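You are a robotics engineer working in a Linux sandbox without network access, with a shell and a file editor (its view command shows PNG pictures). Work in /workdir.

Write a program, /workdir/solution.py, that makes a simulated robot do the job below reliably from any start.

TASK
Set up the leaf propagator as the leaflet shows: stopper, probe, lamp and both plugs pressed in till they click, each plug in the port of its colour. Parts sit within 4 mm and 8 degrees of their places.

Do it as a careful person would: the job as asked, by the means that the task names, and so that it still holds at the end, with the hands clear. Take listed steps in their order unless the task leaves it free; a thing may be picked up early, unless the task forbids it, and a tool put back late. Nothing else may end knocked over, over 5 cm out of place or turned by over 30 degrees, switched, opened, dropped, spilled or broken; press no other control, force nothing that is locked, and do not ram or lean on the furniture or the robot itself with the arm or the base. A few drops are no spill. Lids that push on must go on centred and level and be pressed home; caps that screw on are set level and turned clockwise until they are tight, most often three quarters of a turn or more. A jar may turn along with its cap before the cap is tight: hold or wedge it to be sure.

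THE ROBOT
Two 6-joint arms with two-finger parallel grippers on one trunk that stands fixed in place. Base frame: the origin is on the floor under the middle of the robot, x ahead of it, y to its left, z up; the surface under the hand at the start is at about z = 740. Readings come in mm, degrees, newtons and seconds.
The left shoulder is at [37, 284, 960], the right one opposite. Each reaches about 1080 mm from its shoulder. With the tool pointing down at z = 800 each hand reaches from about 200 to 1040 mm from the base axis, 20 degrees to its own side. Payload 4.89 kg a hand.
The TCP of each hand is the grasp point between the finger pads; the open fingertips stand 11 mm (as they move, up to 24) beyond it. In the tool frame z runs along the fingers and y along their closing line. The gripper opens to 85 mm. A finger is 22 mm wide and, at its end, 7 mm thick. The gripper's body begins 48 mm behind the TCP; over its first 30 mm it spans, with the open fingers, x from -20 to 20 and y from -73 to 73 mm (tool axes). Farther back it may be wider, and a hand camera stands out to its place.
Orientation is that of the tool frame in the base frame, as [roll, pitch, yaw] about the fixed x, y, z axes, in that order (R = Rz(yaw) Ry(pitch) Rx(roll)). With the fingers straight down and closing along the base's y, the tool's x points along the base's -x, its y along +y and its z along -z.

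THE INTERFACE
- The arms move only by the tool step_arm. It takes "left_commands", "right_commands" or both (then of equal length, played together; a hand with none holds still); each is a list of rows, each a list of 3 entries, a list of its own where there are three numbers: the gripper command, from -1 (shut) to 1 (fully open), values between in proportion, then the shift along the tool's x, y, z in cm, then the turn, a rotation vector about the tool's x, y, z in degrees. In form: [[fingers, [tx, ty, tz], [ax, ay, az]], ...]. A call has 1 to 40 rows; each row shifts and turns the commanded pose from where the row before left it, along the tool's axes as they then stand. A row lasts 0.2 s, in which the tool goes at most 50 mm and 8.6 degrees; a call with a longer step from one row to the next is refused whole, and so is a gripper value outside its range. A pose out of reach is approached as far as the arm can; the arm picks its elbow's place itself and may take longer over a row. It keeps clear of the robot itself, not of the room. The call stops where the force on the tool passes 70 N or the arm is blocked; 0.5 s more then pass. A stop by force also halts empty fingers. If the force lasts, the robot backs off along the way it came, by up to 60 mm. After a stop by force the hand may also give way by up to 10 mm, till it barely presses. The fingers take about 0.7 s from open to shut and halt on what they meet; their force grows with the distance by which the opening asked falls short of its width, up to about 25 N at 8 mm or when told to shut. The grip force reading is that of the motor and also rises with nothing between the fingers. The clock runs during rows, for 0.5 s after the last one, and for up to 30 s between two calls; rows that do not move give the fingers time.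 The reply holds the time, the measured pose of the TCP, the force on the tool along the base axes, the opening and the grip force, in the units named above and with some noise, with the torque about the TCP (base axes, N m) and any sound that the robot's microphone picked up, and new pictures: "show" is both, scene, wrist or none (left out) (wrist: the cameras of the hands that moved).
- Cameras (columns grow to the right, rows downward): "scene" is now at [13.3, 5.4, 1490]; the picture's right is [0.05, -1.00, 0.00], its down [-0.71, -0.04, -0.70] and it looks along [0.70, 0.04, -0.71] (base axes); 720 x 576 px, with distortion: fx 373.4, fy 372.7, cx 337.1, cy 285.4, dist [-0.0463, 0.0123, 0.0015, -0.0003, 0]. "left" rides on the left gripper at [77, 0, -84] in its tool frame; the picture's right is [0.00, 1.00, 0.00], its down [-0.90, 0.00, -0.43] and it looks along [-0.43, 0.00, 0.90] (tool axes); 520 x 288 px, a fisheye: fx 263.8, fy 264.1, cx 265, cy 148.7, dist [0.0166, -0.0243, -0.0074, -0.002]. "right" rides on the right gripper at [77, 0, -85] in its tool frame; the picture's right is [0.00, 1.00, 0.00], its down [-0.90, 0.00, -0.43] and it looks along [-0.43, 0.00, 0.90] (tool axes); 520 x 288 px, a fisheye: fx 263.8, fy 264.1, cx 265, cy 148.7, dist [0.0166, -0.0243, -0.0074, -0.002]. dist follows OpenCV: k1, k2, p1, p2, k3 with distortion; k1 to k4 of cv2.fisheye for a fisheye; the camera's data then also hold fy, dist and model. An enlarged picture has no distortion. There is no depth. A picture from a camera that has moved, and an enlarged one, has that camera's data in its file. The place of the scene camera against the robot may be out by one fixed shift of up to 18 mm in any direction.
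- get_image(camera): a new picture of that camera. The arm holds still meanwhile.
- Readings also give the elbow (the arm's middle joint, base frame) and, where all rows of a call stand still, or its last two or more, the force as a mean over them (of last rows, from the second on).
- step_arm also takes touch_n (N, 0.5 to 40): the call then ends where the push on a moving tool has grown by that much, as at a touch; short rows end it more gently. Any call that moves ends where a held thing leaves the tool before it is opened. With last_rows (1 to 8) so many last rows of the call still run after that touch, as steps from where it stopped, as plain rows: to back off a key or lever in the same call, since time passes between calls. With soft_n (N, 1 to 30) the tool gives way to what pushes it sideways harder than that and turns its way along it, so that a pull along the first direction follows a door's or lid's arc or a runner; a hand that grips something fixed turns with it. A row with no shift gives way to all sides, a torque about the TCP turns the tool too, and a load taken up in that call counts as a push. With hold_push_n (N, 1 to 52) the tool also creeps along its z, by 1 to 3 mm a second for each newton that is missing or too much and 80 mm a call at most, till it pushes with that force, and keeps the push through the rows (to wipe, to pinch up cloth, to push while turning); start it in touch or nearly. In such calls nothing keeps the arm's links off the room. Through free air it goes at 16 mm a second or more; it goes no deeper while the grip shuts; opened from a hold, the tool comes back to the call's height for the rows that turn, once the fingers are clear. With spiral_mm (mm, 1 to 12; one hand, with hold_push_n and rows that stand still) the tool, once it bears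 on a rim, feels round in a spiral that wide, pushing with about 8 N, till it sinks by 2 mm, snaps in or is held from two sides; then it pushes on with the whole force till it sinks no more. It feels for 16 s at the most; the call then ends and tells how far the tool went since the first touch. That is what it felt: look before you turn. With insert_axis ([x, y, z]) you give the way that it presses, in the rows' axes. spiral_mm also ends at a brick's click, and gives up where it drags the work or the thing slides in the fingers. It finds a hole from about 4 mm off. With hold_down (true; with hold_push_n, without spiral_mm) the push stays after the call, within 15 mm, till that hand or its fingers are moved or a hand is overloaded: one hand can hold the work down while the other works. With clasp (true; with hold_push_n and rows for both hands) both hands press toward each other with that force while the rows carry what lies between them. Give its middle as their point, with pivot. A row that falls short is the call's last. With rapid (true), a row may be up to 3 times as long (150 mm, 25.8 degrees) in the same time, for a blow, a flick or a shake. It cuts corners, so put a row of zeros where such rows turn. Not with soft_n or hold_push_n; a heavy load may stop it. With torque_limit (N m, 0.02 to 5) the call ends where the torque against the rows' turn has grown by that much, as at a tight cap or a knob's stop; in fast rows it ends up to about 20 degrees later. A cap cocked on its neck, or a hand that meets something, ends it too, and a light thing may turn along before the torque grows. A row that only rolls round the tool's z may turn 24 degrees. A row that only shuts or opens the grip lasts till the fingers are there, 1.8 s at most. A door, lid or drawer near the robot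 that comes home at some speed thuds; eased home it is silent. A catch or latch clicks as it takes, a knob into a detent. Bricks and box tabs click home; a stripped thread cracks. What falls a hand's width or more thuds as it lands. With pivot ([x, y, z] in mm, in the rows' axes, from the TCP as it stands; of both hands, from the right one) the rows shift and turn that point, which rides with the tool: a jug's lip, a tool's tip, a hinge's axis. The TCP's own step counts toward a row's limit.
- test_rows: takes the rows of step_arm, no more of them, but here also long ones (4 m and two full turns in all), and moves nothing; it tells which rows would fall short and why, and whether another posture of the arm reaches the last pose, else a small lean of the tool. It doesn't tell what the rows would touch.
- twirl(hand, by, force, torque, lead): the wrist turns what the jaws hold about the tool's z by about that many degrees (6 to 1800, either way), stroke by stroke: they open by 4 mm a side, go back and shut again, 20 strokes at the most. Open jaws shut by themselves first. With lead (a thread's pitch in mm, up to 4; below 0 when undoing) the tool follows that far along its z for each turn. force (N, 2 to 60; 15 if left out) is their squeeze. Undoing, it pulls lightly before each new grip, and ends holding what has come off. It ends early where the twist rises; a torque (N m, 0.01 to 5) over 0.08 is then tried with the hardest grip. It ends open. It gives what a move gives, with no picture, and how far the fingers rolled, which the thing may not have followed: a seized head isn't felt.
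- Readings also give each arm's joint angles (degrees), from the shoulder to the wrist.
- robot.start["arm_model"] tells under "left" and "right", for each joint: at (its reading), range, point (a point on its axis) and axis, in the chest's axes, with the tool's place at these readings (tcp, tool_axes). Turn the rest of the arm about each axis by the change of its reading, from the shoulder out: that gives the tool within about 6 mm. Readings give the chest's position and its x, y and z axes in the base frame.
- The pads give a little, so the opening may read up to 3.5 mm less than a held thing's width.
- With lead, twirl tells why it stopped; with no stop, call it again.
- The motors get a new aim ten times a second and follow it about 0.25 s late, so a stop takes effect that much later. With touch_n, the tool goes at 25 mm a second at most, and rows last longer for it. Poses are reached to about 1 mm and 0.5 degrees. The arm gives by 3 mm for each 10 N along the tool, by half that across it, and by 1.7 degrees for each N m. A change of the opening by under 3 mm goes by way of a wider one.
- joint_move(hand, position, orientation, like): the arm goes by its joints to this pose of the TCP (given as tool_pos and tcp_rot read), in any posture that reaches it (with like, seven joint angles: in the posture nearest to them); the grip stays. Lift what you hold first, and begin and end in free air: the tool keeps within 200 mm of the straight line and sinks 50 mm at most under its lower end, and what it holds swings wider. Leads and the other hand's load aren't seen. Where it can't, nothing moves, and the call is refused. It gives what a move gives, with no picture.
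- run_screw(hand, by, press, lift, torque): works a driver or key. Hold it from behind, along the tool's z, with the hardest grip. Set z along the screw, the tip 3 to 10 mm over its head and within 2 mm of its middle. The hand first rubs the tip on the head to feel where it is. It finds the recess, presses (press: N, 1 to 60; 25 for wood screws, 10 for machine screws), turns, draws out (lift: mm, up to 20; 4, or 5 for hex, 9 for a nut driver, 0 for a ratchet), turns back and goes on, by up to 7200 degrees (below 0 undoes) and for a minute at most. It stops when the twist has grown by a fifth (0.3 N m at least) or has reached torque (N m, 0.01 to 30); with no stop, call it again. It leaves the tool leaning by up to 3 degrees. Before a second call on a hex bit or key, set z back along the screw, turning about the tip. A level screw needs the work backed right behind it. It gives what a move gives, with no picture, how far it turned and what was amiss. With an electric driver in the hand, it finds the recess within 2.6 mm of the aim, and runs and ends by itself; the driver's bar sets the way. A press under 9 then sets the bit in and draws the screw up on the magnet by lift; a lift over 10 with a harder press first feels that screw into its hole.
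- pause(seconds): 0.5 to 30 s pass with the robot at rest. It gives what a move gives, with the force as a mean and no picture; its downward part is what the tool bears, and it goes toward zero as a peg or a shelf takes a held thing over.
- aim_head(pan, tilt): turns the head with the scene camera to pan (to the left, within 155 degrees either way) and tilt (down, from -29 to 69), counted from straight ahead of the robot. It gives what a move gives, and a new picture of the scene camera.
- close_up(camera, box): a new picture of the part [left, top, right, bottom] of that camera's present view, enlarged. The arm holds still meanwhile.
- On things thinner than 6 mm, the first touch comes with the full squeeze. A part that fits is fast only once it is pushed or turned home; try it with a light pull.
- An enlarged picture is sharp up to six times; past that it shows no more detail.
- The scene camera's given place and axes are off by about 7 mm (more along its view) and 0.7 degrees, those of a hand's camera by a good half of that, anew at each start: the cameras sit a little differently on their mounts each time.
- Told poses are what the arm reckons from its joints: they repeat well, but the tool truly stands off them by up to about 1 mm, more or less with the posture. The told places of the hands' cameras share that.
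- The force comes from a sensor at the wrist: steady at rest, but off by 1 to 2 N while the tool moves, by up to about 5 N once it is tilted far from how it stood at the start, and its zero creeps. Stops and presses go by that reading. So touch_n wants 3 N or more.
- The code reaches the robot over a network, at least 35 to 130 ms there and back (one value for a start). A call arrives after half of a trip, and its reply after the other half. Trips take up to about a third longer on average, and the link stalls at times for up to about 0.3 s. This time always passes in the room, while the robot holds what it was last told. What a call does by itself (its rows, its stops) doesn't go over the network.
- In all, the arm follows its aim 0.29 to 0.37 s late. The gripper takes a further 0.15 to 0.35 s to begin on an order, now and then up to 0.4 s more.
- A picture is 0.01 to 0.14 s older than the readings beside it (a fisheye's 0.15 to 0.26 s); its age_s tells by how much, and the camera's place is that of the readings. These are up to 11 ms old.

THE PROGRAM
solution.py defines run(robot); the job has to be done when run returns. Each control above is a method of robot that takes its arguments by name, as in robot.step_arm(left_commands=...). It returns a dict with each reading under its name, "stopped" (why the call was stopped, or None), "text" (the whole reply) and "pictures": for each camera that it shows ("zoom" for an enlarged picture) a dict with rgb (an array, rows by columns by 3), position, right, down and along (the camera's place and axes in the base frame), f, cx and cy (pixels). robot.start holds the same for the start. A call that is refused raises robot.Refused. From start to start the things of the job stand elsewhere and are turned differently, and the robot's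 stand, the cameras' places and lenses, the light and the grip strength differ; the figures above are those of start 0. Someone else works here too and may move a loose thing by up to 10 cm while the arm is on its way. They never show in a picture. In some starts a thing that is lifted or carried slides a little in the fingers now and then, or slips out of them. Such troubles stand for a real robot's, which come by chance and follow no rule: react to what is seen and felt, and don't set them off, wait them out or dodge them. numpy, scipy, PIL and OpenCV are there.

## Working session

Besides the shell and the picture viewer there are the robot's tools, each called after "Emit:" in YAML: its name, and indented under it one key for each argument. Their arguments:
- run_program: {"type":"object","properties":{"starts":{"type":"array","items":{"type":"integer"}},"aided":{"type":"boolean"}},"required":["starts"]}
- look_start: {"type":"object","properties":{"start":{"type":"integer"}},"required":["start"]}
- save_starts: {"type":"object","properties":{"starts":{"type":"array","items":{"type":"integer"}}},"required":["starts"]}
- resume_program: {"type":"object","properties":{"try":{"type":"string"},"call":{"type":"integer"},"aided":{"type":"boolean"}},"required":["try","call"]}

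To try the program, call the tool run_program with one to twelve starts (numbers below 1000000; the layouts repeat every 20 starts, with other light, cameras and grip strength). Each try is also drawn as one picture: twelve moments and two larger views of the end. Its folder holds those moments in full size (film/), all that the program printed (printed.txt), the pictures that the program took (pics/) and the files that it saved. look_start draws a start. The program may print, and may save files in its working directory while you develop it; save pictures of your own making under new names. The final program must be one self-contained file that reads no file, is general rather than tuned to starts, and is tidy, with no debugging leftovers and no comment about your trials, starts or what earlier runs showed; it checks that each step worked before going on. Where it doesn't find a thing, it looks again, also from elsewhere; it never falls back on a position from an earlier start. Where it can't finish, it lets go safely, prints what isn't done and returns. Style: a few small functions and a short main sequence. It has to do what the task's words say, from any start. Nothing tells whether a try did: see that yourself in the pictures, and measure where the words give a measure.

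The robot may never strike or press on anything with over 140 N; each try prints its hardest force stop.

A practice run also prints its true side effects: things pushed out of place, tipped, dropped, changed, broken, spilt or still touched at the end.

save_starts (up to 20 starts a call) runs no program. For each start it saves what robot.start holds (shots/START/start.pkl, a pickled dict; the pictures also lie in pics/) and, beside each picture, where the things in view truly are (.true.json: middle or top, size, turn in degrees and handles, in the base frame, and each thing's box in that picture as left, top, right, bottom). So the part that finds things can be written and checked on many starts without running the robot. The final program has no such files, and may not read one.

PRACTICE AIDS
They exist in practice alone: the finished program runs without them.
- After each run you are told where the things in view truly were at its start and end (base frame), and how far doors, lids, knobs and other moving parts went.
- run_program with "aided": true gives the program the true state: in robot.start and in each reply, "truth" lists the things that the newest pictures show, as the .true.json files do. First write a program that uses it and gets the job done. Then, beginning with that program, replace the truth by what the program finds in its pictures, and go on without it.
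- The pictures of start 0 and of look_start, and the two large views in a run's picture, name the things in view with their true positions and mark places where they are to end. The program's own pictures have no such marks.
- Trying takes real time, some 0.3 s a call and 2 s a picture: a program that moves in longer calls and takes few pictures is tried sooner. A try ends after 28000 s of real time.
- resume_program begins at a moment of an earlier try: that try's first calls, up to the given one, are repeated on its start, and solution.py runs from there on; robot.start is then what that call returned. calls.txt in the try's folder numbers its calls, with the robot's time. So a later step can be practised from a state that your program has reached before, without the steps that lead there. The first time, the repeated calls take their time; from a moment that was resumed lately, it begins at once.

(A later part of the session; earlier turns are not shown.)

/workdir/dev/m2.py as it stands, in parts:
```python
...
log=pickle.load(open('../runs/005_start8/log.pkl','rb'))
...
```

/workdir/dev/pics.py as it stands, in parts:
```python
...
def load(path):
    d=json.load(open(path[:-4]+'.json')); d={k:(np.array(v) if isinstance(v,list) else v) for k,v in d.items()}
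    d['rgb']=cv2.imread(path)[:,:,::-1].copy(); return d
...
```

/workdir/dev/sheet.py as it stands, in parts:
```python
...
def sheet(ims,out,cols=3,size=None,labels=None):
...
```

```bash
cd /workdir/dev; cat a_geom.py b_see.py
```

```text
"""Sets up the leaf propagator: grid, cells, dome, stopper, probe, lamp and plugs, in the leaflet's order.

Lengths are in mm and angles in degrees. A pose is a 4 x 4 matrix in the robot's base frame.
"""
from dataclasses import dataclass, field
from functools import cached_property
from itertools import product

import cv2
import numpy as np
from scipy.ndimage import gaussian_filter1d
from scipy.optimize import least_squares
from scipy.spatial.transform import Rotation

TABLE = 740.0
UP = np.array([0.0, 0.0, 1.0])
DOWN = np.diag([-1.0, 1.0, -1.0, 1.0])


class Trouble(Exception):
    """A step did not go as it should."""


# ---------------------------------------------------------------- geometry

def pose(position, rotation=np.eye(3)):
    result = np.eye(4)
    result[:3, :3], result[:3, 3] = rotation, position
    return result


def shift(x=0.0, y=0.0, z=0.0):
    return pose([x, y, z])


def turn(axis, angle):
    return pose(0, Rotation.from_euler(axis, angle, degrees=True).as_matrix())


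def nudge(six):
    """The pose made of a shift and a rotation vector."""
    return pose(six[:3], cv2.Rodrigues(np.radians(six[3:]))[0])


def inv(T):
    return np.linalg.inv(T)


def apply(T, points):
    return np.asarray(points, float) @ T[:3, :3].T + T[:3, 3]


def unit(v):
    return v / (np.linalg.norm(v, axis=-1, keepdims=True) + 1e-12)


def gap(A, B):
    return np.linalg.norm(A[:3, 3] - B[:3, 3])


def angle(a, b):
    return np.degrees(np.arccos(np.clip(unit(a) @ unit(b), -1, 1)))


def heading(v):
    return np.degrees(np.arctan2(v[1], v[0]))


def rect(w, h, z, x=0.0, y=0.0):
    return np.array([[x + a * w / 2, y + b * h / 2, z] for a, b in product((-1, 1), repeat=2)])


def disc(diameter, z, x=0.0, y=0.0):
    a = np.linspace(0, 2 * np.pi, 48, endpoint=False)
    return np.c_[x + diameter / 2 * np.cos(a), y + diameter / 2 * np.sin(a), np.full(48, z)]


def solid(*faces):
    return np.vstack(faces)


def box(xs, ys, zs):
    """A box as the pose of its middle and its half sizes."""
    low, high = np.sort([xs, ys, zs]).T
    return pose((low + high) / 2), (high - low) / 2


def placed(T, boxes):
    return [(T @ middle, half) for middle, half in boxes]


def distance(points, boxes):
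    """How far each point is from the nearest box; below zero inside one."""
    nearest = np.full(len(points), np.inf)
    for middle, half in boxes:
        out = np.abs((points - middle[:3, 3]) @ middle[:3, :3]) - half
        nearest = np.minimum(nearest, np.linalg.norm(np.maximum(out, 0), axis=1) + np.minimum(out.max(1), 0))
    return nearest


def hidden(eye, points, boxes):
    """Which points a box hides from the eye."""
    result = np.zeros(len(points), bool)
    for middle, half in boxes:
        start, ends = apply(inv(middle), eye), apply(inv(middle), points)
        cuts = (np.array([[-half], [half]]) - start) / (ends - start + 1e-9)
        enter, leave = cuts.min(0).max(1), cuts.max(0).min(1)
        result |= (enter < leave) & (enter < 1) & (leave > 0)
    return result


# ---------------------------------------------------------------- pictures

def ramp(value, low, high):
    return np.clip((value - low) / (high - low), 0, 1)


class View:
    """An enlarged picture, the corrected pose of its camera and the boxes that block its sight."""

    def __init__(self, picture, correction=np.eye(4), covers=()):
        self.rgb = picture["rgb"].astype(np.float32)
        self.told = pose(picture["position"], np.array([picture[k] for k in ("right", "down", "along")]).T)
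        self.pose, self.covers = self.told @ correction, list(covers)
        self.f, self.middle = picture["f"], np.array([picture["cx"], picture["cy"]])

    def pixels(self, T, points):
        """The pixels of points whose frame has the pose T in the camera's frame."""
        q = apply(T, points)
        return q[..., :2] / np.maximum(q[..., 2:], 1) * self.f + self.middle

    def project(self, points):
        return self.pixels(inv(self.pose), points)

    def inside(self, uv, border=2):
        return ((uv > border) & (uv < np.array(self.rgb.shape[1::-1]) - 1 - border)).all(-1)

    @cached_property
    def colours(self):
        """How much each pixel has of each colour, judged against the green of the table."""
        r, g, b = np.log(cv2.GaussianBlur(self.rgb, (0, 0), 0.7) + 10).transpose(2, 0, 1)
        warm, green, light = r - b, g - (r + b) / 2, (r + g + b) / 3
        plain = (np.abs(warm) < 0.4) & (green < 0.3)
        table = plain & (green >= np.percentile(green[plain], 80)) if plain.any() else ~plain
        warm = warm - np.clip(np.median(warm[table]), -0.2, 0.2)
        green = green - np.clip(np.median(green[table]), 0.04, 0.2)
        light = light - np.median(light[table])
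        cool = ramp(np.abs(warm), 0.45, 0.3)
        grey = ramp(green, -0.05, -0.1) * cool
        return {"grey": grey, "white": grey * ramp(light, 0.1, 0.4), "black": grey * ramp(light, 0.3, 0.0),
                "table": ramp(green, -0.1, -0.05) * ramp(green, 0.25, 0.12) * cool,
                "pot": ramp(green, 0.06, 0.2) * cool,
                "dark": ramp(light, 0.0, -0.7), "bright": ramp(light, -0.1, 0.4),
                "wood": ramp(warm, 0.3, 0.45) * ramp(green, 0.12, 0.02) * ramp(green, -0.35, -0.25),
                "yellow": ramp(warm, 0.45, 0.8) * ramp(green, 0.0, 0.12),
                "red": ramp(warm, 0.2, 0.4) * ramp(green, -0.22, -0.35), "blue": ramp(warm, -0.25, -0.55)}


def sample(image, uv):
    return cv2.remap(image, uv.astype(np.float32), None, cv2.INTER_LINEAR)


def search(view, marks, z, period, centre, span, count=1):
    """The best level poses near the centre for a pattern of coloured patches (colour, x, y, w, h, weight)."""
    reach = max(np.hypot(abs(x) + w / 2, abs(y) + h / 2) for _, x, y, w, h, _ in marks)
    step = max(reach / 50, span / 200, 0.8)
    n, pad = int(span * 1.2 / step), int(reach / step) + 1
    axis = np.arange(-n - pad, n + pad + 1) * step
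    plane = np.stack([*np.meshgrid(axis, axis), np.zeros((len(axis),) * 2)], -1).astype(np.float32)
    outside = np.hypot(*np.meshgrid(axis[pad:-pad], axis[pad:-pad])) > span * 1.2
    found = []
    for yaw in np.arange(*period, np.clip(np.degrees(2.5 * step / reach), 3, 10)):
        T = shift(*centre[:2], z) @ turn("z", yaw)
        uv = view.pixels(inv(view.pose) @ T, plane)
        layers = {c: sample(view.colours[c], uv) for c in {mark[0] for mark in marks}}
        score = np.where(outside, -99.0, 0.0)
        for colour, x, y, w, h, weight in marks:
            mean = cv2.blur(layers[colour], (int(w / step) // 2 * 2 + 1, int(h / step) // 2 * 2 + 1))
            i, j = pad + round(y / step), pad + round(x / step)
            mean = mean[i:i + 2 * n + 1, j:j + 2 * n + 1]
            score += abs(weight) * np.log(0.02 + (mean if weight > 0 else 1 - mean))
        for _ in range(count):
            i, j = np.unravel_index(score.argmax(), score.shape)
            found.append((score[i, j], T @ shift((j - n) * step, (i - n) * step)))
            cv2.circle(score, (int(j), int(i)), pad, -99.0, -1)
    best, full = [], sum(abs(mark[5]) for mark in marks)
    for score, T in sorted(found, key=lambda item: -item[0]):
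        if len(best) < count and all(gap(T, other) > reach * 0.8 for _, other in best):
            best.append((np.exp(score / full), T))
    return best


def outline(view, T, shapes):
    """Points on the visible outlines of convex shapes, their outward normals in the picture and their colours."""
    hulls = []
    for corners, colour in shapes:
        order = cv2.convexHull(view.pixels(T, corners).astype(np.float32), returnPoints=False)[:, 0]
        hulls.append((corners[order], view.pixels(T, corners[order]), np.linalg.matrix_rank(corners - corners[0]) == 3))
    points, normals, colours = [], [], []
    for (corners, uv, thick), (_, colour) in zip(hulls, shapes):
        sides, spans = np.roll(uv, -1, 0) - uv, np.roll(corners, -1, 0) - corners
        ends = np.r_[0, np.cumsum(np.linalg.norm(sides, axis=1))]
        count = int(np.clip(ends[-1] / 6, 16, 100))
        k, part = np.divmod(np.interp((np.arange(count) + 0.5) / count * ends[-1], ends, np.arange(len(ends))), 1)
        k = k.astype(int)
        at = corners[k] + spans[k] * part[:, None]
        pixels = view.pixels(T, at)
        keep = view.inside(pixels) & ~hidden(view.pose[:3, 3], apply(view.pose @ T, at), view.covers)
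        for _, other, other_thick in hulls:
            if thick and other_thick and other is not uv:
                edge = unit(np.roll(other, -1, 0) - other)[:, ::-1] * [1, -1]
                keep &= ((pixels[:, None] - other) * edge).sum(2).max(1) > 1
        points.append(at[keep])
        normals.append((unit(sides)[:, ::-1] * [1, -1])[k[keep]])
        colours += [colour] * keep.sum()
    return np.vstack(points), np.vstack(normals), np.array(colours)


def edges(view, T, shapes, reach):
    """Outline points, their normals, the edge pixel that matches each, whether there is one, and pixels per mm."""
    points, normals, colours = outline(view, T, shapes)
    if not len(points):
        return points, normals, normals, np.zeros(0, bool), 1.0
    uv, scale = view.pixels(T, points), view.f / apply(T, points)[:, 2].mean()
    reach = max(reach * scale, 2.0)
    steps = np.arange(-reach - 3, reach + 3.01, 0.5)
    lines = uv[:, None] + steps[:, None] * normals[:, None]
    across = normals[:, None, ::-1] * [1, -1]
    profile = sum(sample(view.rgb, lines + k * across) for k in (-1, 0, 1)) / 3
    slope = 2 * np.linalg.norm(gaussian_filter1d(profile, 1.5, axis=1, order=1), axis=2)
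    gate = np.ones_like(slope)
    for colour in set(colours) - {"any"}:
        share = sample(view.colours[colour.lstrip("-")], lines[colours == colour])
        drop = np.roll(share, 5, 1) - np.roll(share, -5, 1)
        gate[colours == colour] = ramp(-drop if colour[0] == "-" else drop, 0.1, 0.4)
    peak = (slope >= np.roll(slope, 1, 1)) & (slope > np.roll(slope, -1, 1)) & (np.abs(steps) <= reach)
    worth = peak * gate * np.sqrt(slope) * (slope > 3) * np.exp(-0.7 * (steps / reach) ** 2) * view.inside(lines, 1)
    rows, k = np.arange(len(uv)), np.clip(worth.argmax(1), 1, len(steps) - 2)
    before, top, after = slope[rows, k - 1], slope[rows, k], slope[rows, k + 1]
    offset = steps[k] + 0.25 * np.clip((after - before) / np.maximum(2 * top - before - after, 1e-6), -1, 1)
    return points, normals, uv + offset[:, None] * normals, worth[rows, k] > 0.5, scale


def align(sights, sigma, reach):
    """Fits unknowns x, with spreads sigma, so that outlines lie on edges.

    A sight is (view, shapes, place), where place(x) is the pose of the shapes in the camera's frame.
    Returns x and, for each sight, the share of its outline that then lies on an edge.
    """
    sigma, x = np.asarray(sigma, float), np.zeros(len(sigma))
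    for width in np.geomspace(reach, 0.6, 5):
        matches = [edges(view, place(x), shapes, width) for view, shapes, place in sights]

        def misses(x):
            return [((view.pixels(place(x), points) - uv) * normals).sum(1)
                    for (view, _, place), (points, normals, uv, _, _) in zip(sights, matches)]

        base = np.concatenate(misses(x))
        slopes = np.array([np.concatenate(misses(x + 0.01 * e)) - base for e in np.eye(len(x))]).T / 0.01
        loose = np.concatenate([np.full(len(ok), max(width * scale / 3, 0.5)) for *_, ok, scale in matches])
        trust = np.concatenate([ok * min(1, 25 / (len(ok) + 1)) / (0.2 + 0.04 * scale) ** 2 for *_, ok, scale in matches])
        step = np.zeros(len(x))
        for _ in range(8):
            weight = trust / (1 + ((base + slopes @ step) / loose) ** 2) ** 2
            step = -np.linalg.solve(slopes.T * weight @ slopes + np.diag(sigma ** -2), slopes.T * weight @ base + x / sigma ** 2)
        x = x + step
    return x, [(ok & (np.abs(miss) < 0.8 + 0.2 * scale)).sum() / max(len(ok), 20)
               for miss, (*_, ok, scale) in zip(misses(x), matches)]


def fit(views, shapes, T, sigma, reach=5.0):
    """The pose near T at which the shapes fit the views, and how well. Sigma is in T's own axes."""
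    x, shares = align([(view, shapes, lambda x, C=inv(view.pose) @ T: C @ nudge(x)) for view in views], sigma, reach)
    return T @ nudge(x), shares[0]
```

```bash
cd /workdir/dev; cat c_arm.py d_parts.py e3.py pics.py sheet.py
```

```text
# ---------------------------------------------------------------- the arms

UPPER_ARM, FOREARM, WRIST, TOOL, SIDEWAYS = 425.0, 392.0, 100.0, 242.0, 134.0
OPEN = 85.0
CAMERA = np.array([77.0, 0.0, -84.0])


def tip(width):
    """How far the fingertips stand beyond the TCP at this opening."""
    return np.interp(width, [0, 15, 30, 45, 60, 85], [24.3, 24.4, 23.7, 21.8, 18.9, 11.0])


def pads(width):
    end = tip(width)
    return [box((-11, 11), (s * width / 2, s * (width / 2 + 7)), (end - 37.5, end)) for s in (-1, 1)]


def gripper(width):
    """The gripper as boxes in the tool frame."""
    end, half = tip(width), width / 2
    links = [box((-x, x), (s * half, s * (half + y)), (end - far, end - near))
             for s in (-1, 1) for x, y, near, far in ((8, 14, 20, 38), (19, 28, 38, 62))]
    return pads(width) + links + [box((-20, 20), (-60 - half / 3, 60 + half / 3), (-85, -42)),
                                  box((-38, 38), (-42, 42), (-142, -70)), box((62, 104), (-17, 17), (-118, -80))]


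def skin(boxes, pitch=8.0):
    """Points spread over the faces of boxes."""
    clouds = []
    for middle, half in boxes:
        grid = np.array(list(product(*(np.linspace(-1, 1, int(np.clip(2 * h / pitch, 0, 5)) + 2) for h in half))))
        clouds.append(apply(middle, grid[np.abs(grid).max(1) > 0.999] * half))
    return np.vstack(clouds)


class Link:
    """The robot and its latest readings."""

    def __init__(self, robot):
        self.robot, self.state = robot, robot.start

    def call(self, name, **arguments):
        self.state = {**self.state, **getattr(self.robot, name)(**arguments)}
        return self.state


class Arm:
    def __init__(self, link, side):
        self.link, self.side, self.sign = link, side, 1 if side == "left" else -1
        start = link.robot.start
        self.shoulder = np.add(start["chest position"], start["arm_model"][side]["point"][0])
        self.opening, self.correction = OPEN, np.eye(4)

    def reading(self, name):
        return np.array(self.link.state[f"{self.side}_{name}"], float)

    @property
    def pose(self):
        return pose(self.reading("tool_pos"), Rotation.from_euler("xyz", self.reading("tcp_rot"), degrees=True).as_matrix())

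    @property
    def width(self):
        return float(self.reading("grip_width"))

    def wrist(self, position, pointing):
        """The wrist's middle, the normal of the arm's plane and the axis of the last joint but one."""
        middle = position - TOOL * pointing
        out = middle - self.shoulder
        yaw = np.arctan2(out[1], out[0]) + self.sign * np.arcsin(min(1, SIDEWAYS / np.hypot(*out[:2])))
        normal = np.array([-np.sin(yaw), np.cos(yaw), 0])
        return middle, normal, unit(np.cross(pointing, normal))

    def roll(self, T):
        axis = self.wrist(T[:3, 3], T[:3, 2])[2]
        return np.degrees(np.arctan2(axis @ T[:3, 1], -axis @ T[:3, 0]))

    def joints(self, T):
        """The places of the arm's joints from the elbow to the flange, or None if the pose is out of reach."""
        middle, normal, axis = self.wrist(T[:3, 3], T[:3, 2])
        inner = middle - WRIST * axis
        outer = inner + self.sign * (SIDEWAYS - 7) * normal
        root = self.shoulder - self.sign * 7 * normal
        length, along = np.linalg.norm(outer - root), unit(outer - root)
        if not 300 < length < UPPER_ARM + FOREARM - 8 or abs(self.roll(T)) > 170 or abs(normal @ T[:3, 2]) > 0.93:
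            return None
        foot = (UPPER_ARM ** 2 - FOREARM ** 2 + length ** 2) / (2 * length)
        elbow = root + foot * along + np.sqrt(UPPER_ARM ** 2 - foot ** 2) * np.cross(along, normal)
        return np.array([elbow, outer, inner, middle, middle + 100 * T[:3, 2]])

    def clearance(self, T, cloud, obstacles):
        """The least room between the obstacles and the arm, with a cloud of points riding on its tool."""
        joints = self.joints(T)
        if joints is None:
            return -1000.0
        spine = np.linspace(joints[:-1], joints[1:], 5).reshape(-1, 3)
        return min(distance(spine, obstacles).min() - 62, distance(apply(T, cloud), obstacles).min())

    def path(self, A, B, stride=45.0):
        """Poses on the straight way from A to B, with the wrist rolling within its range."""
        rolls = self.roll(A), self.roll(B)
        swing = max(abs(rolls[1] - rolls[0]) + angle(A[:3, 2], B[:3, 2]), np.linalg.norm(Rotation.from_matrix(
            A[:3, :3].T @ B[:3, :3]).as_rotvec(degrees=True)))
        count, poses = int(max(gap(A, B) / stride, swing / min(7.0, stride / 4))) + 1, []
        for t in np.arange(1, count) / count:
            position, pointing = A[:3, 3] * (1 - t) + B[:3, 3] * t, unit(A[:3, 2] * (1 - t) + B[:3, 2] * t)
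            x = -self.wrist(position, pointing)[2]
            poses.append(pose(position, np.c_[x, np.cross(pointing, x), pointing]) @ turn("z", rolls[0] * (1 - t) + rolls[1] * t))
        return poses + [B]

    def step(self, rows, **options):
        fingers = float(np.clip(self.opening / OPEN * 2 - 1, -1, 1))
        return self.link.call("step_arm", **{f"{self.side}_commands": [[fingers, *row] for row in rows]}, **options)

    def go(self, *goals, stride=45.0, **options):
        """Moves through the goals; returns why it was stopped, if it was."""
        poses, rows = [self.pose], []
        for goal in goals:
            poses += self.path(poses[-1], goal, stride)
        for A, B in zip(poses, poses[1:]):
            move = inv(A) @ B
            twist = Rotation.from_matrix(move[:3, :3]).as_rotvec(degrees=True)
            pieces = int(np.linalg.norm(twist) / 8.5) + 1
            rows += [[(move[:3, 3] / 10 / pieces).tolist(), (twist / pieces).tolist()]] * pieces
        for first in range(0, len(rows), 40):
            if self.step(rows[first:first + 40], **options)["stopped"]:
                break
        return self.link.state["stopped"]

    def grip(self, opening):
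        self.opening = opening
        self.step([[[0, 0, 0], [0, 0, 0]]])

    def look(self, point, radius):
        """An enlarged picture of a ball in the room, taken by the hand's camera."""
        camera = self.pose @ shift(*CAMERA) @ turn("y", -25.5) @ turn("z", 90)
        lens = self.link.robot.start["pictures"][self.side]
        q = apply(inv(camera), point)
        centre = np.array([lens["cx"], lens["cy"]]) + lens["f"] * np.radians(angle(q, UP)) * unit(q[:2])
        self.link.call("pause", seconds=0.5)
        picture = zoom(self.link, self.side, centre, lens["f"] * radius / np.linalg.norm(q))
        return View(picture, self.correction, placed(self.pose, gripper(self.width)))


def zoom(link, camera, centre, half):
    size = np.array(link.robot.start["pictures"][camera]["rgb"].shape[1::-1])
    half = np.minimum(half, size / 2)
    centre = np.clip(centre, half, size - half)
    return link.call("close_up", camera=camera, box=np.r_[centre - half, centre + half].round(1).tolist())["pictures"]["zoom"]


# ---------------------------------------------------------------- the parts
WELL = (-35.0, -13.5)
BASE_SHAPES = [(rect(226, 183, 30), "bright"), (rect(134.8, 134.8, 30, *WELL), "any"), (rect(16.8, 10.6, 30, -35, 76.5), "any"),
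               (disc(21.8, 30, 78, -43.5), "blue"), (disc(21.8, 30, 78, 31.5), "yellow")]
BASE_MARKS = [("white", 0, 0, 220, 176, 1), ("blue", 78, -43.5, 14, 14, .5), ("yellow", 78, 31.5, 14, 14, .5),
              ("white", 0, 100, 220, 12, -.3), ("white", 122, 0, 12, 176, -.3), ("white", -122, 0, 12, 176, -.3)]
SIDES = ((1, 0), (0, 1), (-1, 0), (0, -1))
def around(colour, out, along, across, weight, skew=0):
    return [(colour, a * out - b * skew, b * out + a * skew, *((across, along) if a else (along, across)), weight) for a, b in SIDES]
GRID_MARKS = around("black", 30, 16, 50, 1) + around("black", 54, 112, 6, .5) + around("black", 70, 112, 12, -.7) + around("black", 30, 34, 34, -.3, 30)
CELL_MARKS = [("table", 0, 0, 34, 34, -3), ("pot", 0, 0, 64, 64, 2), ("pot", 0, 0, 24, 24, -2)] + around("dark", 14, 7, 7, 1) + around("bright", 9, 8, 8, 1, 9)
DOME_MARKS = [("red", -40, 0, 20, 20, 1), ("blue", 40, 0, 20, 20, 1), ("white", 0, 0, 28, 10, .3)]
BLOCK_MARKS = [("wood", x, y, 64, 36, 1) for x in (-102, -34, 34, 102) for y in (-20, 20)] + [("wood", 0, s * 62, 270, 16, -2) for s in (-1, 1)] + [("wood", s * 155, 0, 16, 76, -2) for s in (-1, 1)]
LEAFLET_MARKS = [("grey", 0, 14, 410, 22, 1), ("grey", 0, -10, 410, 16, -1), ("table", -228, 30, 24, 60, .3), ("grey", -195, 14, 24, 22, .3), ("grey", 0, 100, 380, 100, .5)]
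import pickle
def scene(link,point,radius,corr=np.eye(4)):
    c=link.head; q=np.array(point)-c['position']; d=q@c['along']
    return View(zoom(link,'scene',np.array([q@c['right'],q@c['down']])/d*c['f']+[c['cx'],c['cy']],c['f']*radius/d*np.array([1,.8])),corr)
def eye(point,yaw,tilt,dist):
    return shift(*point)@turn('z',yaw)@DOWN@turn('y',tilt)@pose(np.array([0.43,0,-0.903])*dist-CAMERA)
def run(robot):
    link=Link(robot); L,R=Arm(link,'left'),Arm(link,'right'); log={}
    def keep(n,v,a=None):
        log[n]=dict(rgb=v.rgb.astype(np.uint8),position=v.told[:3,3],right=v.told[:3,0],down=v.told[:3,1],along=v.told[:3,2],f=v.f,cx=v.middle[0],cy=v.middle[1],tool=a.pose if a else None,width=a.width if a else None); return v
    park=lambda a:shift(560,a.sign*360,1190)@DOWN
    for a in(L,R): a.go(park(a))
    link.head=link.call('aim_head',pan=0,tilt=48)['pictures']['scene']
    keep('left',scene(link,[620,270,760],400)); v=keep('mid',scene(link,[660,-20,760],270)); keep('right',scene(link,[680,-320,760],380))
    B,q=fit([v],BASE_SHAPES,search(v,BASE_MARKS,770,(0,360),[680,0],200)[0][1]@shift(z=-30),[10,10,5,1,1,5],10)
    P=apply(B,[0,0,30])
    for a in(L,R):
        for k,(yaw,tilt,dist) in enumerate([(-65*a.sign,0,300),(0,-15,300),(65*a.sign,0,300)]):
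            T=next(T for t in (0,-10,-20) for T in [eye(P,yaw+heading(P-a.shoulder),tilt+t,dist+30)] if a.joints(T) is not None)
            a.go(T); keep(a.side+str(k),a.look(P,dist*.56),a)
        if a is R:
            tr=robot.start['truth']; tr=tr['things'] if isinstance(tr,dict) else tr
            P=[t for t in tr if t['name']=='blue probe'][0]['centre']
            ly=[t for t in tr if t['name']=='grow lamp'][0]['centre'][1]
            T=eye(P,0,10,330); T[1,3]=max(T[1,3],B[1,3]-430)
            if abs(T[1,3]-ly)<90: T[1,3]=ly+90*np.sign(T[1,3]-ly-5)
            while a.joints(T) is None: T[0,3]-=10
            a.go(shift(-40,0,1060-a.pose[2,3])@a.pose,shift(-40,0,1060-T[2,3])@T,T); keep('probe',a.look(P,90),a)
        a.go(shift(z=80)@a.pose,park(a))
    pickle.dump(log,open('log.pkl','wb'))
import json,glob,cv2,numpy as np
def load(path):
    d=json.load(open(path[:-4]+'.json')); d={k:(np.array(v) if isinstance(v,list) else v) for k,v in d.items()}
    d['rgb']=cv2.imread(path)[:,:,::-1].copy(); return d
def truth(s):
    seen={}
    for c in ['scene','left','right']:
        for t in json.load(open(f'/workdir/shots/{s%20}/pics/000_{c}.true.json'))['things']: seen[(t['name'],tuple(t['centre']))]=t
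    out={}
    for (n,c),t in seen.items(): out.setdefault(n,[]).append(t)
    return out
def plan(z,h,x0,x1,y0,y1,mm=1.):
    X,Y=np.meshgrid(np.arange(x1,x0,-mm),np.arange(y1,y0,-mm),indexing='ij')
    q=np.stack([X,Y,X*0+h],-1)-z['position']; d=q@z['along']; a,b=q@z['right']/d,q@z['down']/d
    if z.get('model')=='radial':
        r=a*a+b*b; k=1+z['dist'][0]*r+z['dist'][1]*r*r; a,b=a*k,b*k
    return cv2.remap(z['rgb'],(a*z['f']+z['cx']).astype('f4'),(b*z['f']+z['cy']).astype('f4'),cv2.INTER_LINEAR)
import cv2,numpy as np,sys
def sheet(ims,out,cols=3,size=None,labels=None):
    ims=[cv2.imread(i) if isinstance(i,str) else i for i in ims]
    if size: ims=[cv2.resize(i,(size,int(size*i.shape[0]/i.shape[1])),interpolation=cv2.INTER_AREA) for i in ims]
    h=max(i.shape[0] for i in ims); w=max(i.shape[1] for i in ims)
    ims=[cv2.copyMakeBorder(i,0,h-i.shape[0],0,w-i.shape[1],0) for i in ims]
    if labels:
        for i,l in zip(ims,labels): cv2.putText(i,str(l),(4,16),0,0.55,(0,255,255),2)
    while len(ims)%cols: ims.append(np.zeros_like(ims[0]))
    cv2.imwrite(out,np.vstack([np.hstack(ims[k:k+cols]) for k in range(0,len(ims),cols)]))
if __name__=='__main__':
    sheet(sys.argv[4:],sys.argv[1],int(sys.argv[2]),int(sys.argv[3]) or None,[a.split('/')[-1][:-4] for a in sys.argv[4:]])
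```

```bash
cd /workdir/dev; cat > v1.py <<'E'
import pickle,cv2,numpy as np
from sheet import sheet
ims=[];lab=[]
for s in [32,6,10,11,13,14,15,16,17,18,19]:
    l=pickle.load(open(f'../runs/010_start{s}/log.pkl','rb'))
    ims.append(l['probe']['rgb'][:,:,::-1].copy());lab.append(s)
sheet(ims,'/tmp/a.png',4,400,lab)
E
python v1.py
```

```text
(no output)
```

View /tmp/a.png

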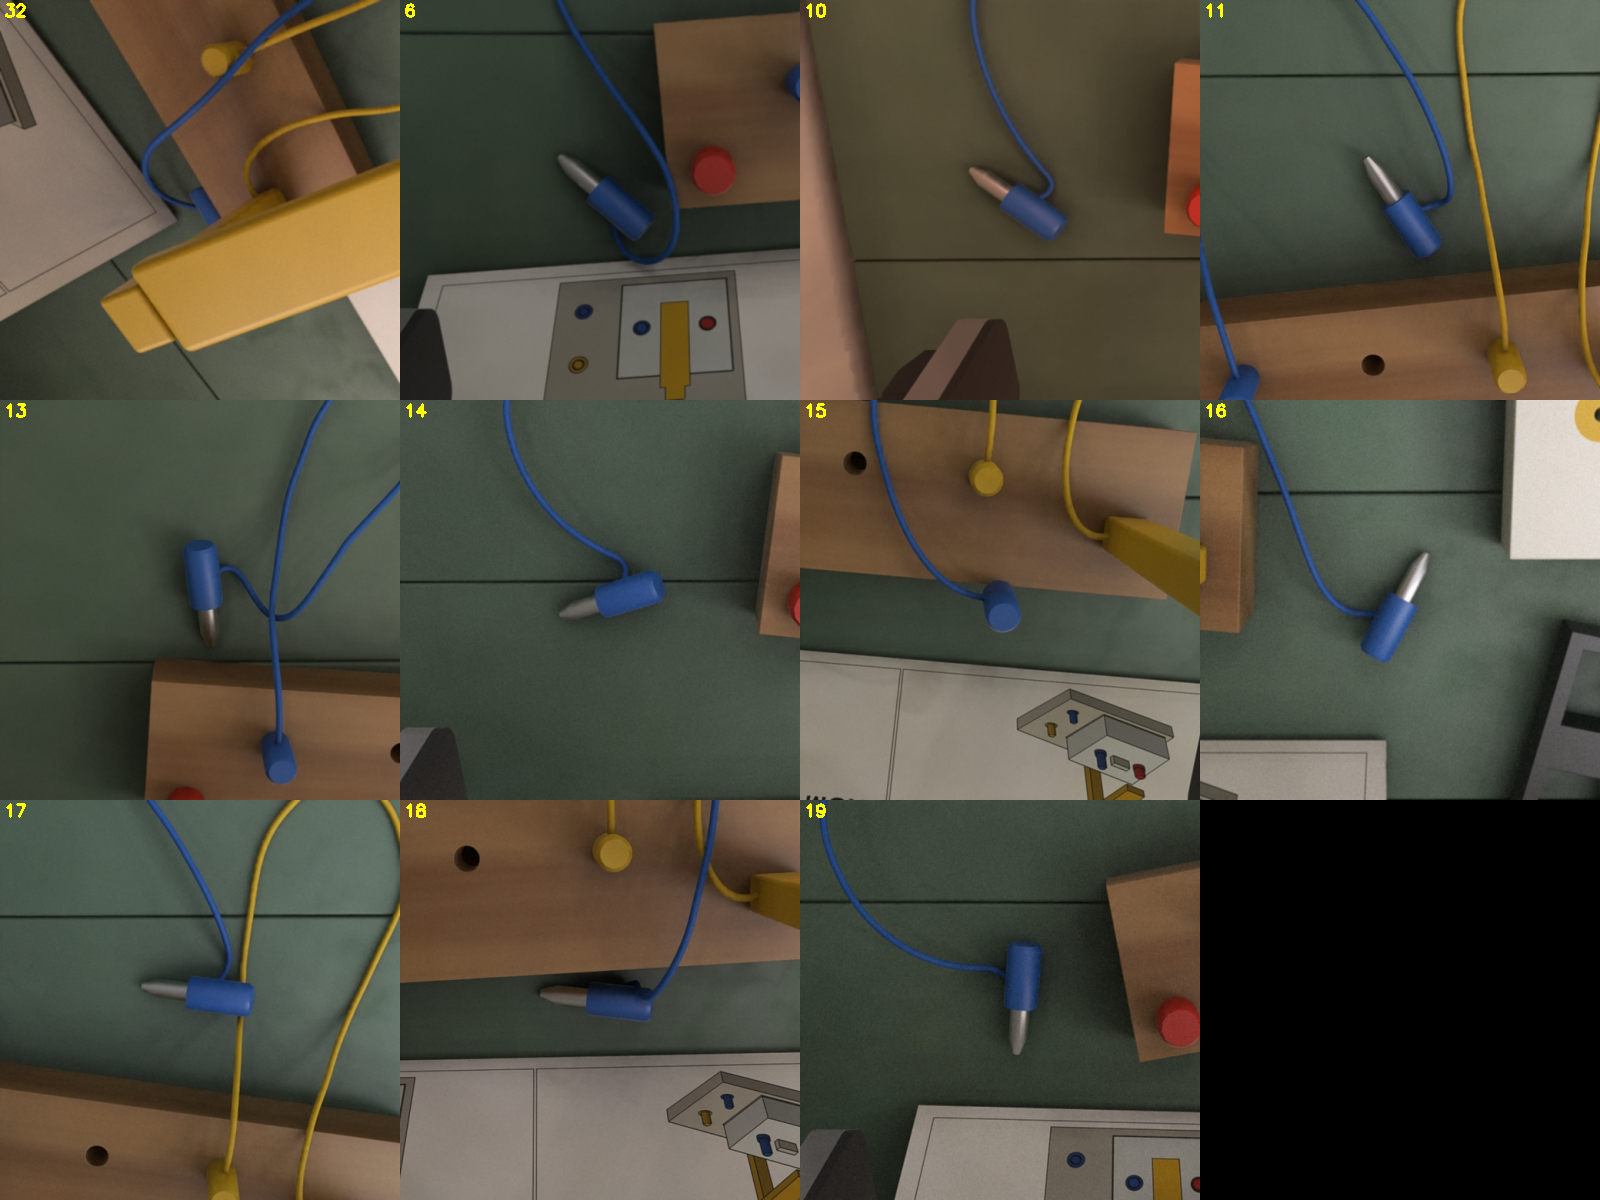

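View /workdir/start0/pics/000_scene.png

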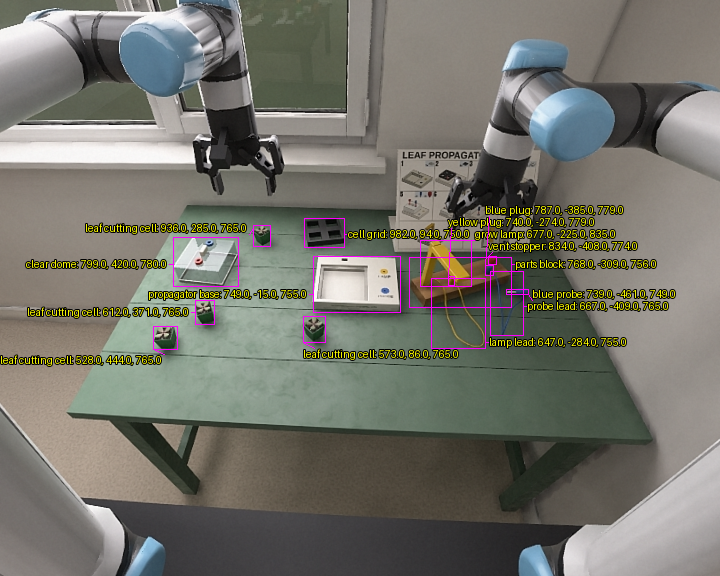

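```bash
cd /workdir/dev; cat > v1.py <<'E'
import pickle,cv2,numpy as np
from sheet import sheet
ims=[];lab=[]
for s in [13]:
    l=pickle.load(open(f'../runs/010_start{s}/log.pkl','rb'))
    for n in ['left0','left1','left2','right0','right1','right2']:
        ims.append(l[n]['rgb'][:,:,::-1].copy());lab.append(n); print(n,l[n]['f'],l[n]['cx'],l[n]['cy'],l[n]['width'],l[n]['rgb'].shape)
sheet(ims,'/tmp/a.png',3,None,lab)
E
python v1.py; cat m2.py; python - <<'E'
import pickle
l=pickle.load(open('/workdir/runs/005_start8/log.pkl','rb'))
print(type(l), len(l))
for k in (l if isinstance(l,dict) else range(len(l))):
    v=l[k]; print(k, {a:(getattr(b,'shape',None) if hasattr(b,'shape') else b) for a,b in v.items() if a in('f','width','rgb','name')} if isinstance(v,dict) else type(v))
E
```

```text
left0 420.0 259.7 260.2 85.2 (520, 520, 3)
left1 418.8 261.6 259.6 85.2 (520, 520, 3)
left2 419.5 261.5 261.1 85.2 (520, 520, 3)
right0 421.7 262.2 261.3 85.2 (520, 520, 3)
right1 417.2 261.9 263.6 85.2 (520, 520, 3)
right2 417.6 256.9 262.4 85.2 (520, 520, 3)
import pickle,numpy as np,cv2
from scipy.optimize import least_squares
from scipy.ndimage import map_coordinates,gaussian_filter1d
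from scipy.spatial.transform import Rotation as Rot
np.set_printoptions(precision=2,suppress=True,linewidth=200)
log=pickle.load(open('../runs/005_start8/log.pkl','rb'))
def proj(z,P,d):
    C=np.array([z['right'],z['down'],z['along']]).T
    q=(np.atleast_2d(P)-z['position']-C@d[:3])@(C@Rot.from_rotvec(np.radians(d[3:])).as_matrix())
    return np.c_[q[:,0]/q[:,2]*z['f']+z['cx'],q[:,1]/q[:,2]*z['f']+z['cy']]
def rect(x,y,w,h,z,n=12):
    c=np.array([[x-w/2,y-h/2,z],[x+w/2,y-h/2,z],[x+w/2,y+h/2,z],[x-w/2,y+h/2,z]]);t=np.linspace(.1,.9,n)[:,None]
    return np.vstack([c[i]*(1-t)+c[(i+1)%4]*t for i in range(4)]),np.vstack([np.tile((c[(i+1)%4]-c[i])/np.linalg.norm(c[(i+1)%4]-c[i]),(n,1)) for i in range(4)])
def circ(x,y,r,z,n=24):
    a=np.arange(n)*2*np.pi/n
    return np.c_[x+r*np.cos(a),y+r*np.sin(a),z+0*a],np.c_[-np.sin(a),np.cos(a),0*a]
def place(ps,x,y,z,yaw):
    R=Rot.from_euler('z',yaw,degrees=True).as_matrix()
    return np.vstack([p[0] for p in ps])@R.T+[x,y,z],np.vstack([p[1] for p in ps])@R.T
def find(z,P,T,d,L):
    uv=proj(z,P,d); t=proj(z,P+T*.1,d)-uv; t/=np.linalg.norm(t,axis=1)[:,None]; n=t[:,::-1]*[1,-1]
    s=np.arange(-L-1,L+1.01,.25); g=uv[:,None]+s[None,:,None]*n[:,None]
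    im=z['rgb'].astype(float)
    pr=np.stack([map_coordinates(im[...,c],[g[...,1],g[...,0]],order=3,mode='nearest') for c in range(3)],-1)
    gr=np.linalg.norm(gaussian_filter1d(pr,2,axis=1,order=1),axis=2)*4
    k=np.argmax(gr[:,4:-4]*np.exp(-(s[4:-4]/L)**2/2),1)+4; i=np.arange(len(k))
    ok=(gr[i,k]>6)&(gr[i,k]>=gr[i,k-1])&(gr[i,k]>=gr[i,k+1])&(uv>2).all(1)&(uv<517).all(1)
    return n*ok[:,None],uv+n*s[k][:,None]
def solve(items,x0,prior,Ls=(8,5,3,2,2)):
    names=list(x0); x=np.array([x0[k] for k in names],float); xi=x.copy()
    D=lambda x:dict(zip(names,x)); dd=lambda q:np.array([q['d%d'%i] for i in range(6)])
    w=np.array([1/prior.get(k,20) for k in names])
    for L in Ls:
        q=D(x); m=[find(log[k],*f(q),dd(q),L) for k,f in items]
        def res(x):
            q=D(x); return np.concatenate([((proj(log[k],f(q)[0],dd(q))-uv)*n).sum(1) for (k,f),(n,uv) in zip(items,m)]+[(x-xi)*w])
        s=least_squares(res,x,loss='cauchy',f_scale=L/5); x=s.x
    print({k:round(float(v),2) for k,v in D(x).items()}, 'med',np.median(abs(s.fun)))
    q=D(x); ims=[]
    for k,f in items:
        im=log[k]['rgb'][:,:,::-1].copy()
        for u,v in proj(log[k],f(q)[0],dd(q)): cv2.circle(im,(int(u*16),int(v*16)),12,(255,0,255),-1,cv2.LINE_AA,4)
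        ims.append(im)
    return q,ims
base=lambda q:place([rect(0,0,226,183,0),rect(q['rx'],q['ry'],q['rw'],q['rw'],0),rect(q['rx'],q['sy'],q['sw'],q['sh'],0,4),circ(q['px'],q['by'],q['pr'],0),circ(q['px'],q['yy'],q['pr'],0),circ(q['px'],q['yy'],q['ph'],0,10)],q['x'],q['y'],q['z'],q['yaw'])
d0=dict(d0=5,d1=3.5,d2=3,d3=0,d4=.1,d5=.1)
q,ims=solve([(k,base) for k in ['base0','base1','base2']],dict(d0,x=649,y=-65,z=770,yaw=-90,rx=-36,ry=-13,rw=134,sy=78,sw=17,sh=11,px=79,by=-44,yy=32,pr=10.5,ph=3),dict(z=.2))
d={k:q[k] for k in d0}; fix={k:1e-3 for k in d0}
grid=lambda q:place([rect(0,0,q['w'],q['w'],0)]+[rect(a*q['p'],b*q['p'],q['h'],q['h'],0,6) for a in(-1,1) for b in (-1,1)],q['x'],q['y'],q['z'],q['yaw'])
dome=lambda q:place([circ(-q['v'],0,q['r'],q['h']),circ(q['v'],0,q['r'],q['h']),circ(-q['v'],0,q['r1'],q['h']),circ(q['v'],0,q['r2'],q['h']),rect(0,0,q['w'],q['w'],q['t']),rect(0,0,q['hl'],q['hw'],q['hz'],5)],q['x'],q['y'],740,q['yaw'])
cell=lambda q:place([rect(0,0,q['w'],q['w'],0),rect(0,0,q['i'],q['i'],0)],q['x'],q['y'],q['z'],q['yaw'])
for k,f,x0 in [(['grid0','grid1'],grid,dict(x=862,y=72,z=760,yaw=20,w=116,p=30,h=39)),(['dome0','dome1','dome2'],dome,dict(x=735,y=338,yaw=0,v=40,r=10,h=73,r1=5,r2=4.5,w=130,t=66,hl=32,hw=12,hz=80)),(['cell0','cell1'],cell,dict(x=467,y=338,z=780,yaw=25,w=40,i=37))]:
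    q,i2=solve([(a,f) for a in k],dict(d,**x0),fix,(10,8,5,3,2)); ims+=i2
from sheet import sheet
sheet([ims[i] for i in (0,1,4,6,7,9)],'/tmp/a.png',3)
<class 'dict'> 16
base0 {'f': 437.1, 'rgb': (520, 520, 3)}
base1 {'f': 437.1, 'rgb': (520, 520, 3)}
base2 {'f': 437.1, 'rgb': (520, 520, 3)}
grid0 {'f': 484.0, 'rgb': (520, 520, 3)}
grid1 {'f': 484.0, 'rgb': (520, 520, 3)}
dome0 {'f': 413.4, 'rgb': (520, 520, 3)}
dome1 {'f': 465.0, 'rgb': (520, 520, 3)}
dome2 {'f': 465.0, 'rgb': (520, 520, 3)}
cell0 {'f': 933.3, 'rgb': (520, 520, 3)}
cell1 {'f': 1111.1, 'rgb': (520, 520, 3)}
fing30 {'f': 588.3, 'rgb': (520, 520, 3)}
fing0 {'f': 588.3, 'rgb': (520, 520, 3)}
full0 {'f': 263.8, 'rgb': (288, 520, 3)}
block0 {'f': 755.3, 'rgb': (520, 520, 3)}
block1 {'f': 435.3, 'rgb': (520, 520, 3)}
block2 {'f': 402.9, 'rgb': (520, 520, 3)}
```

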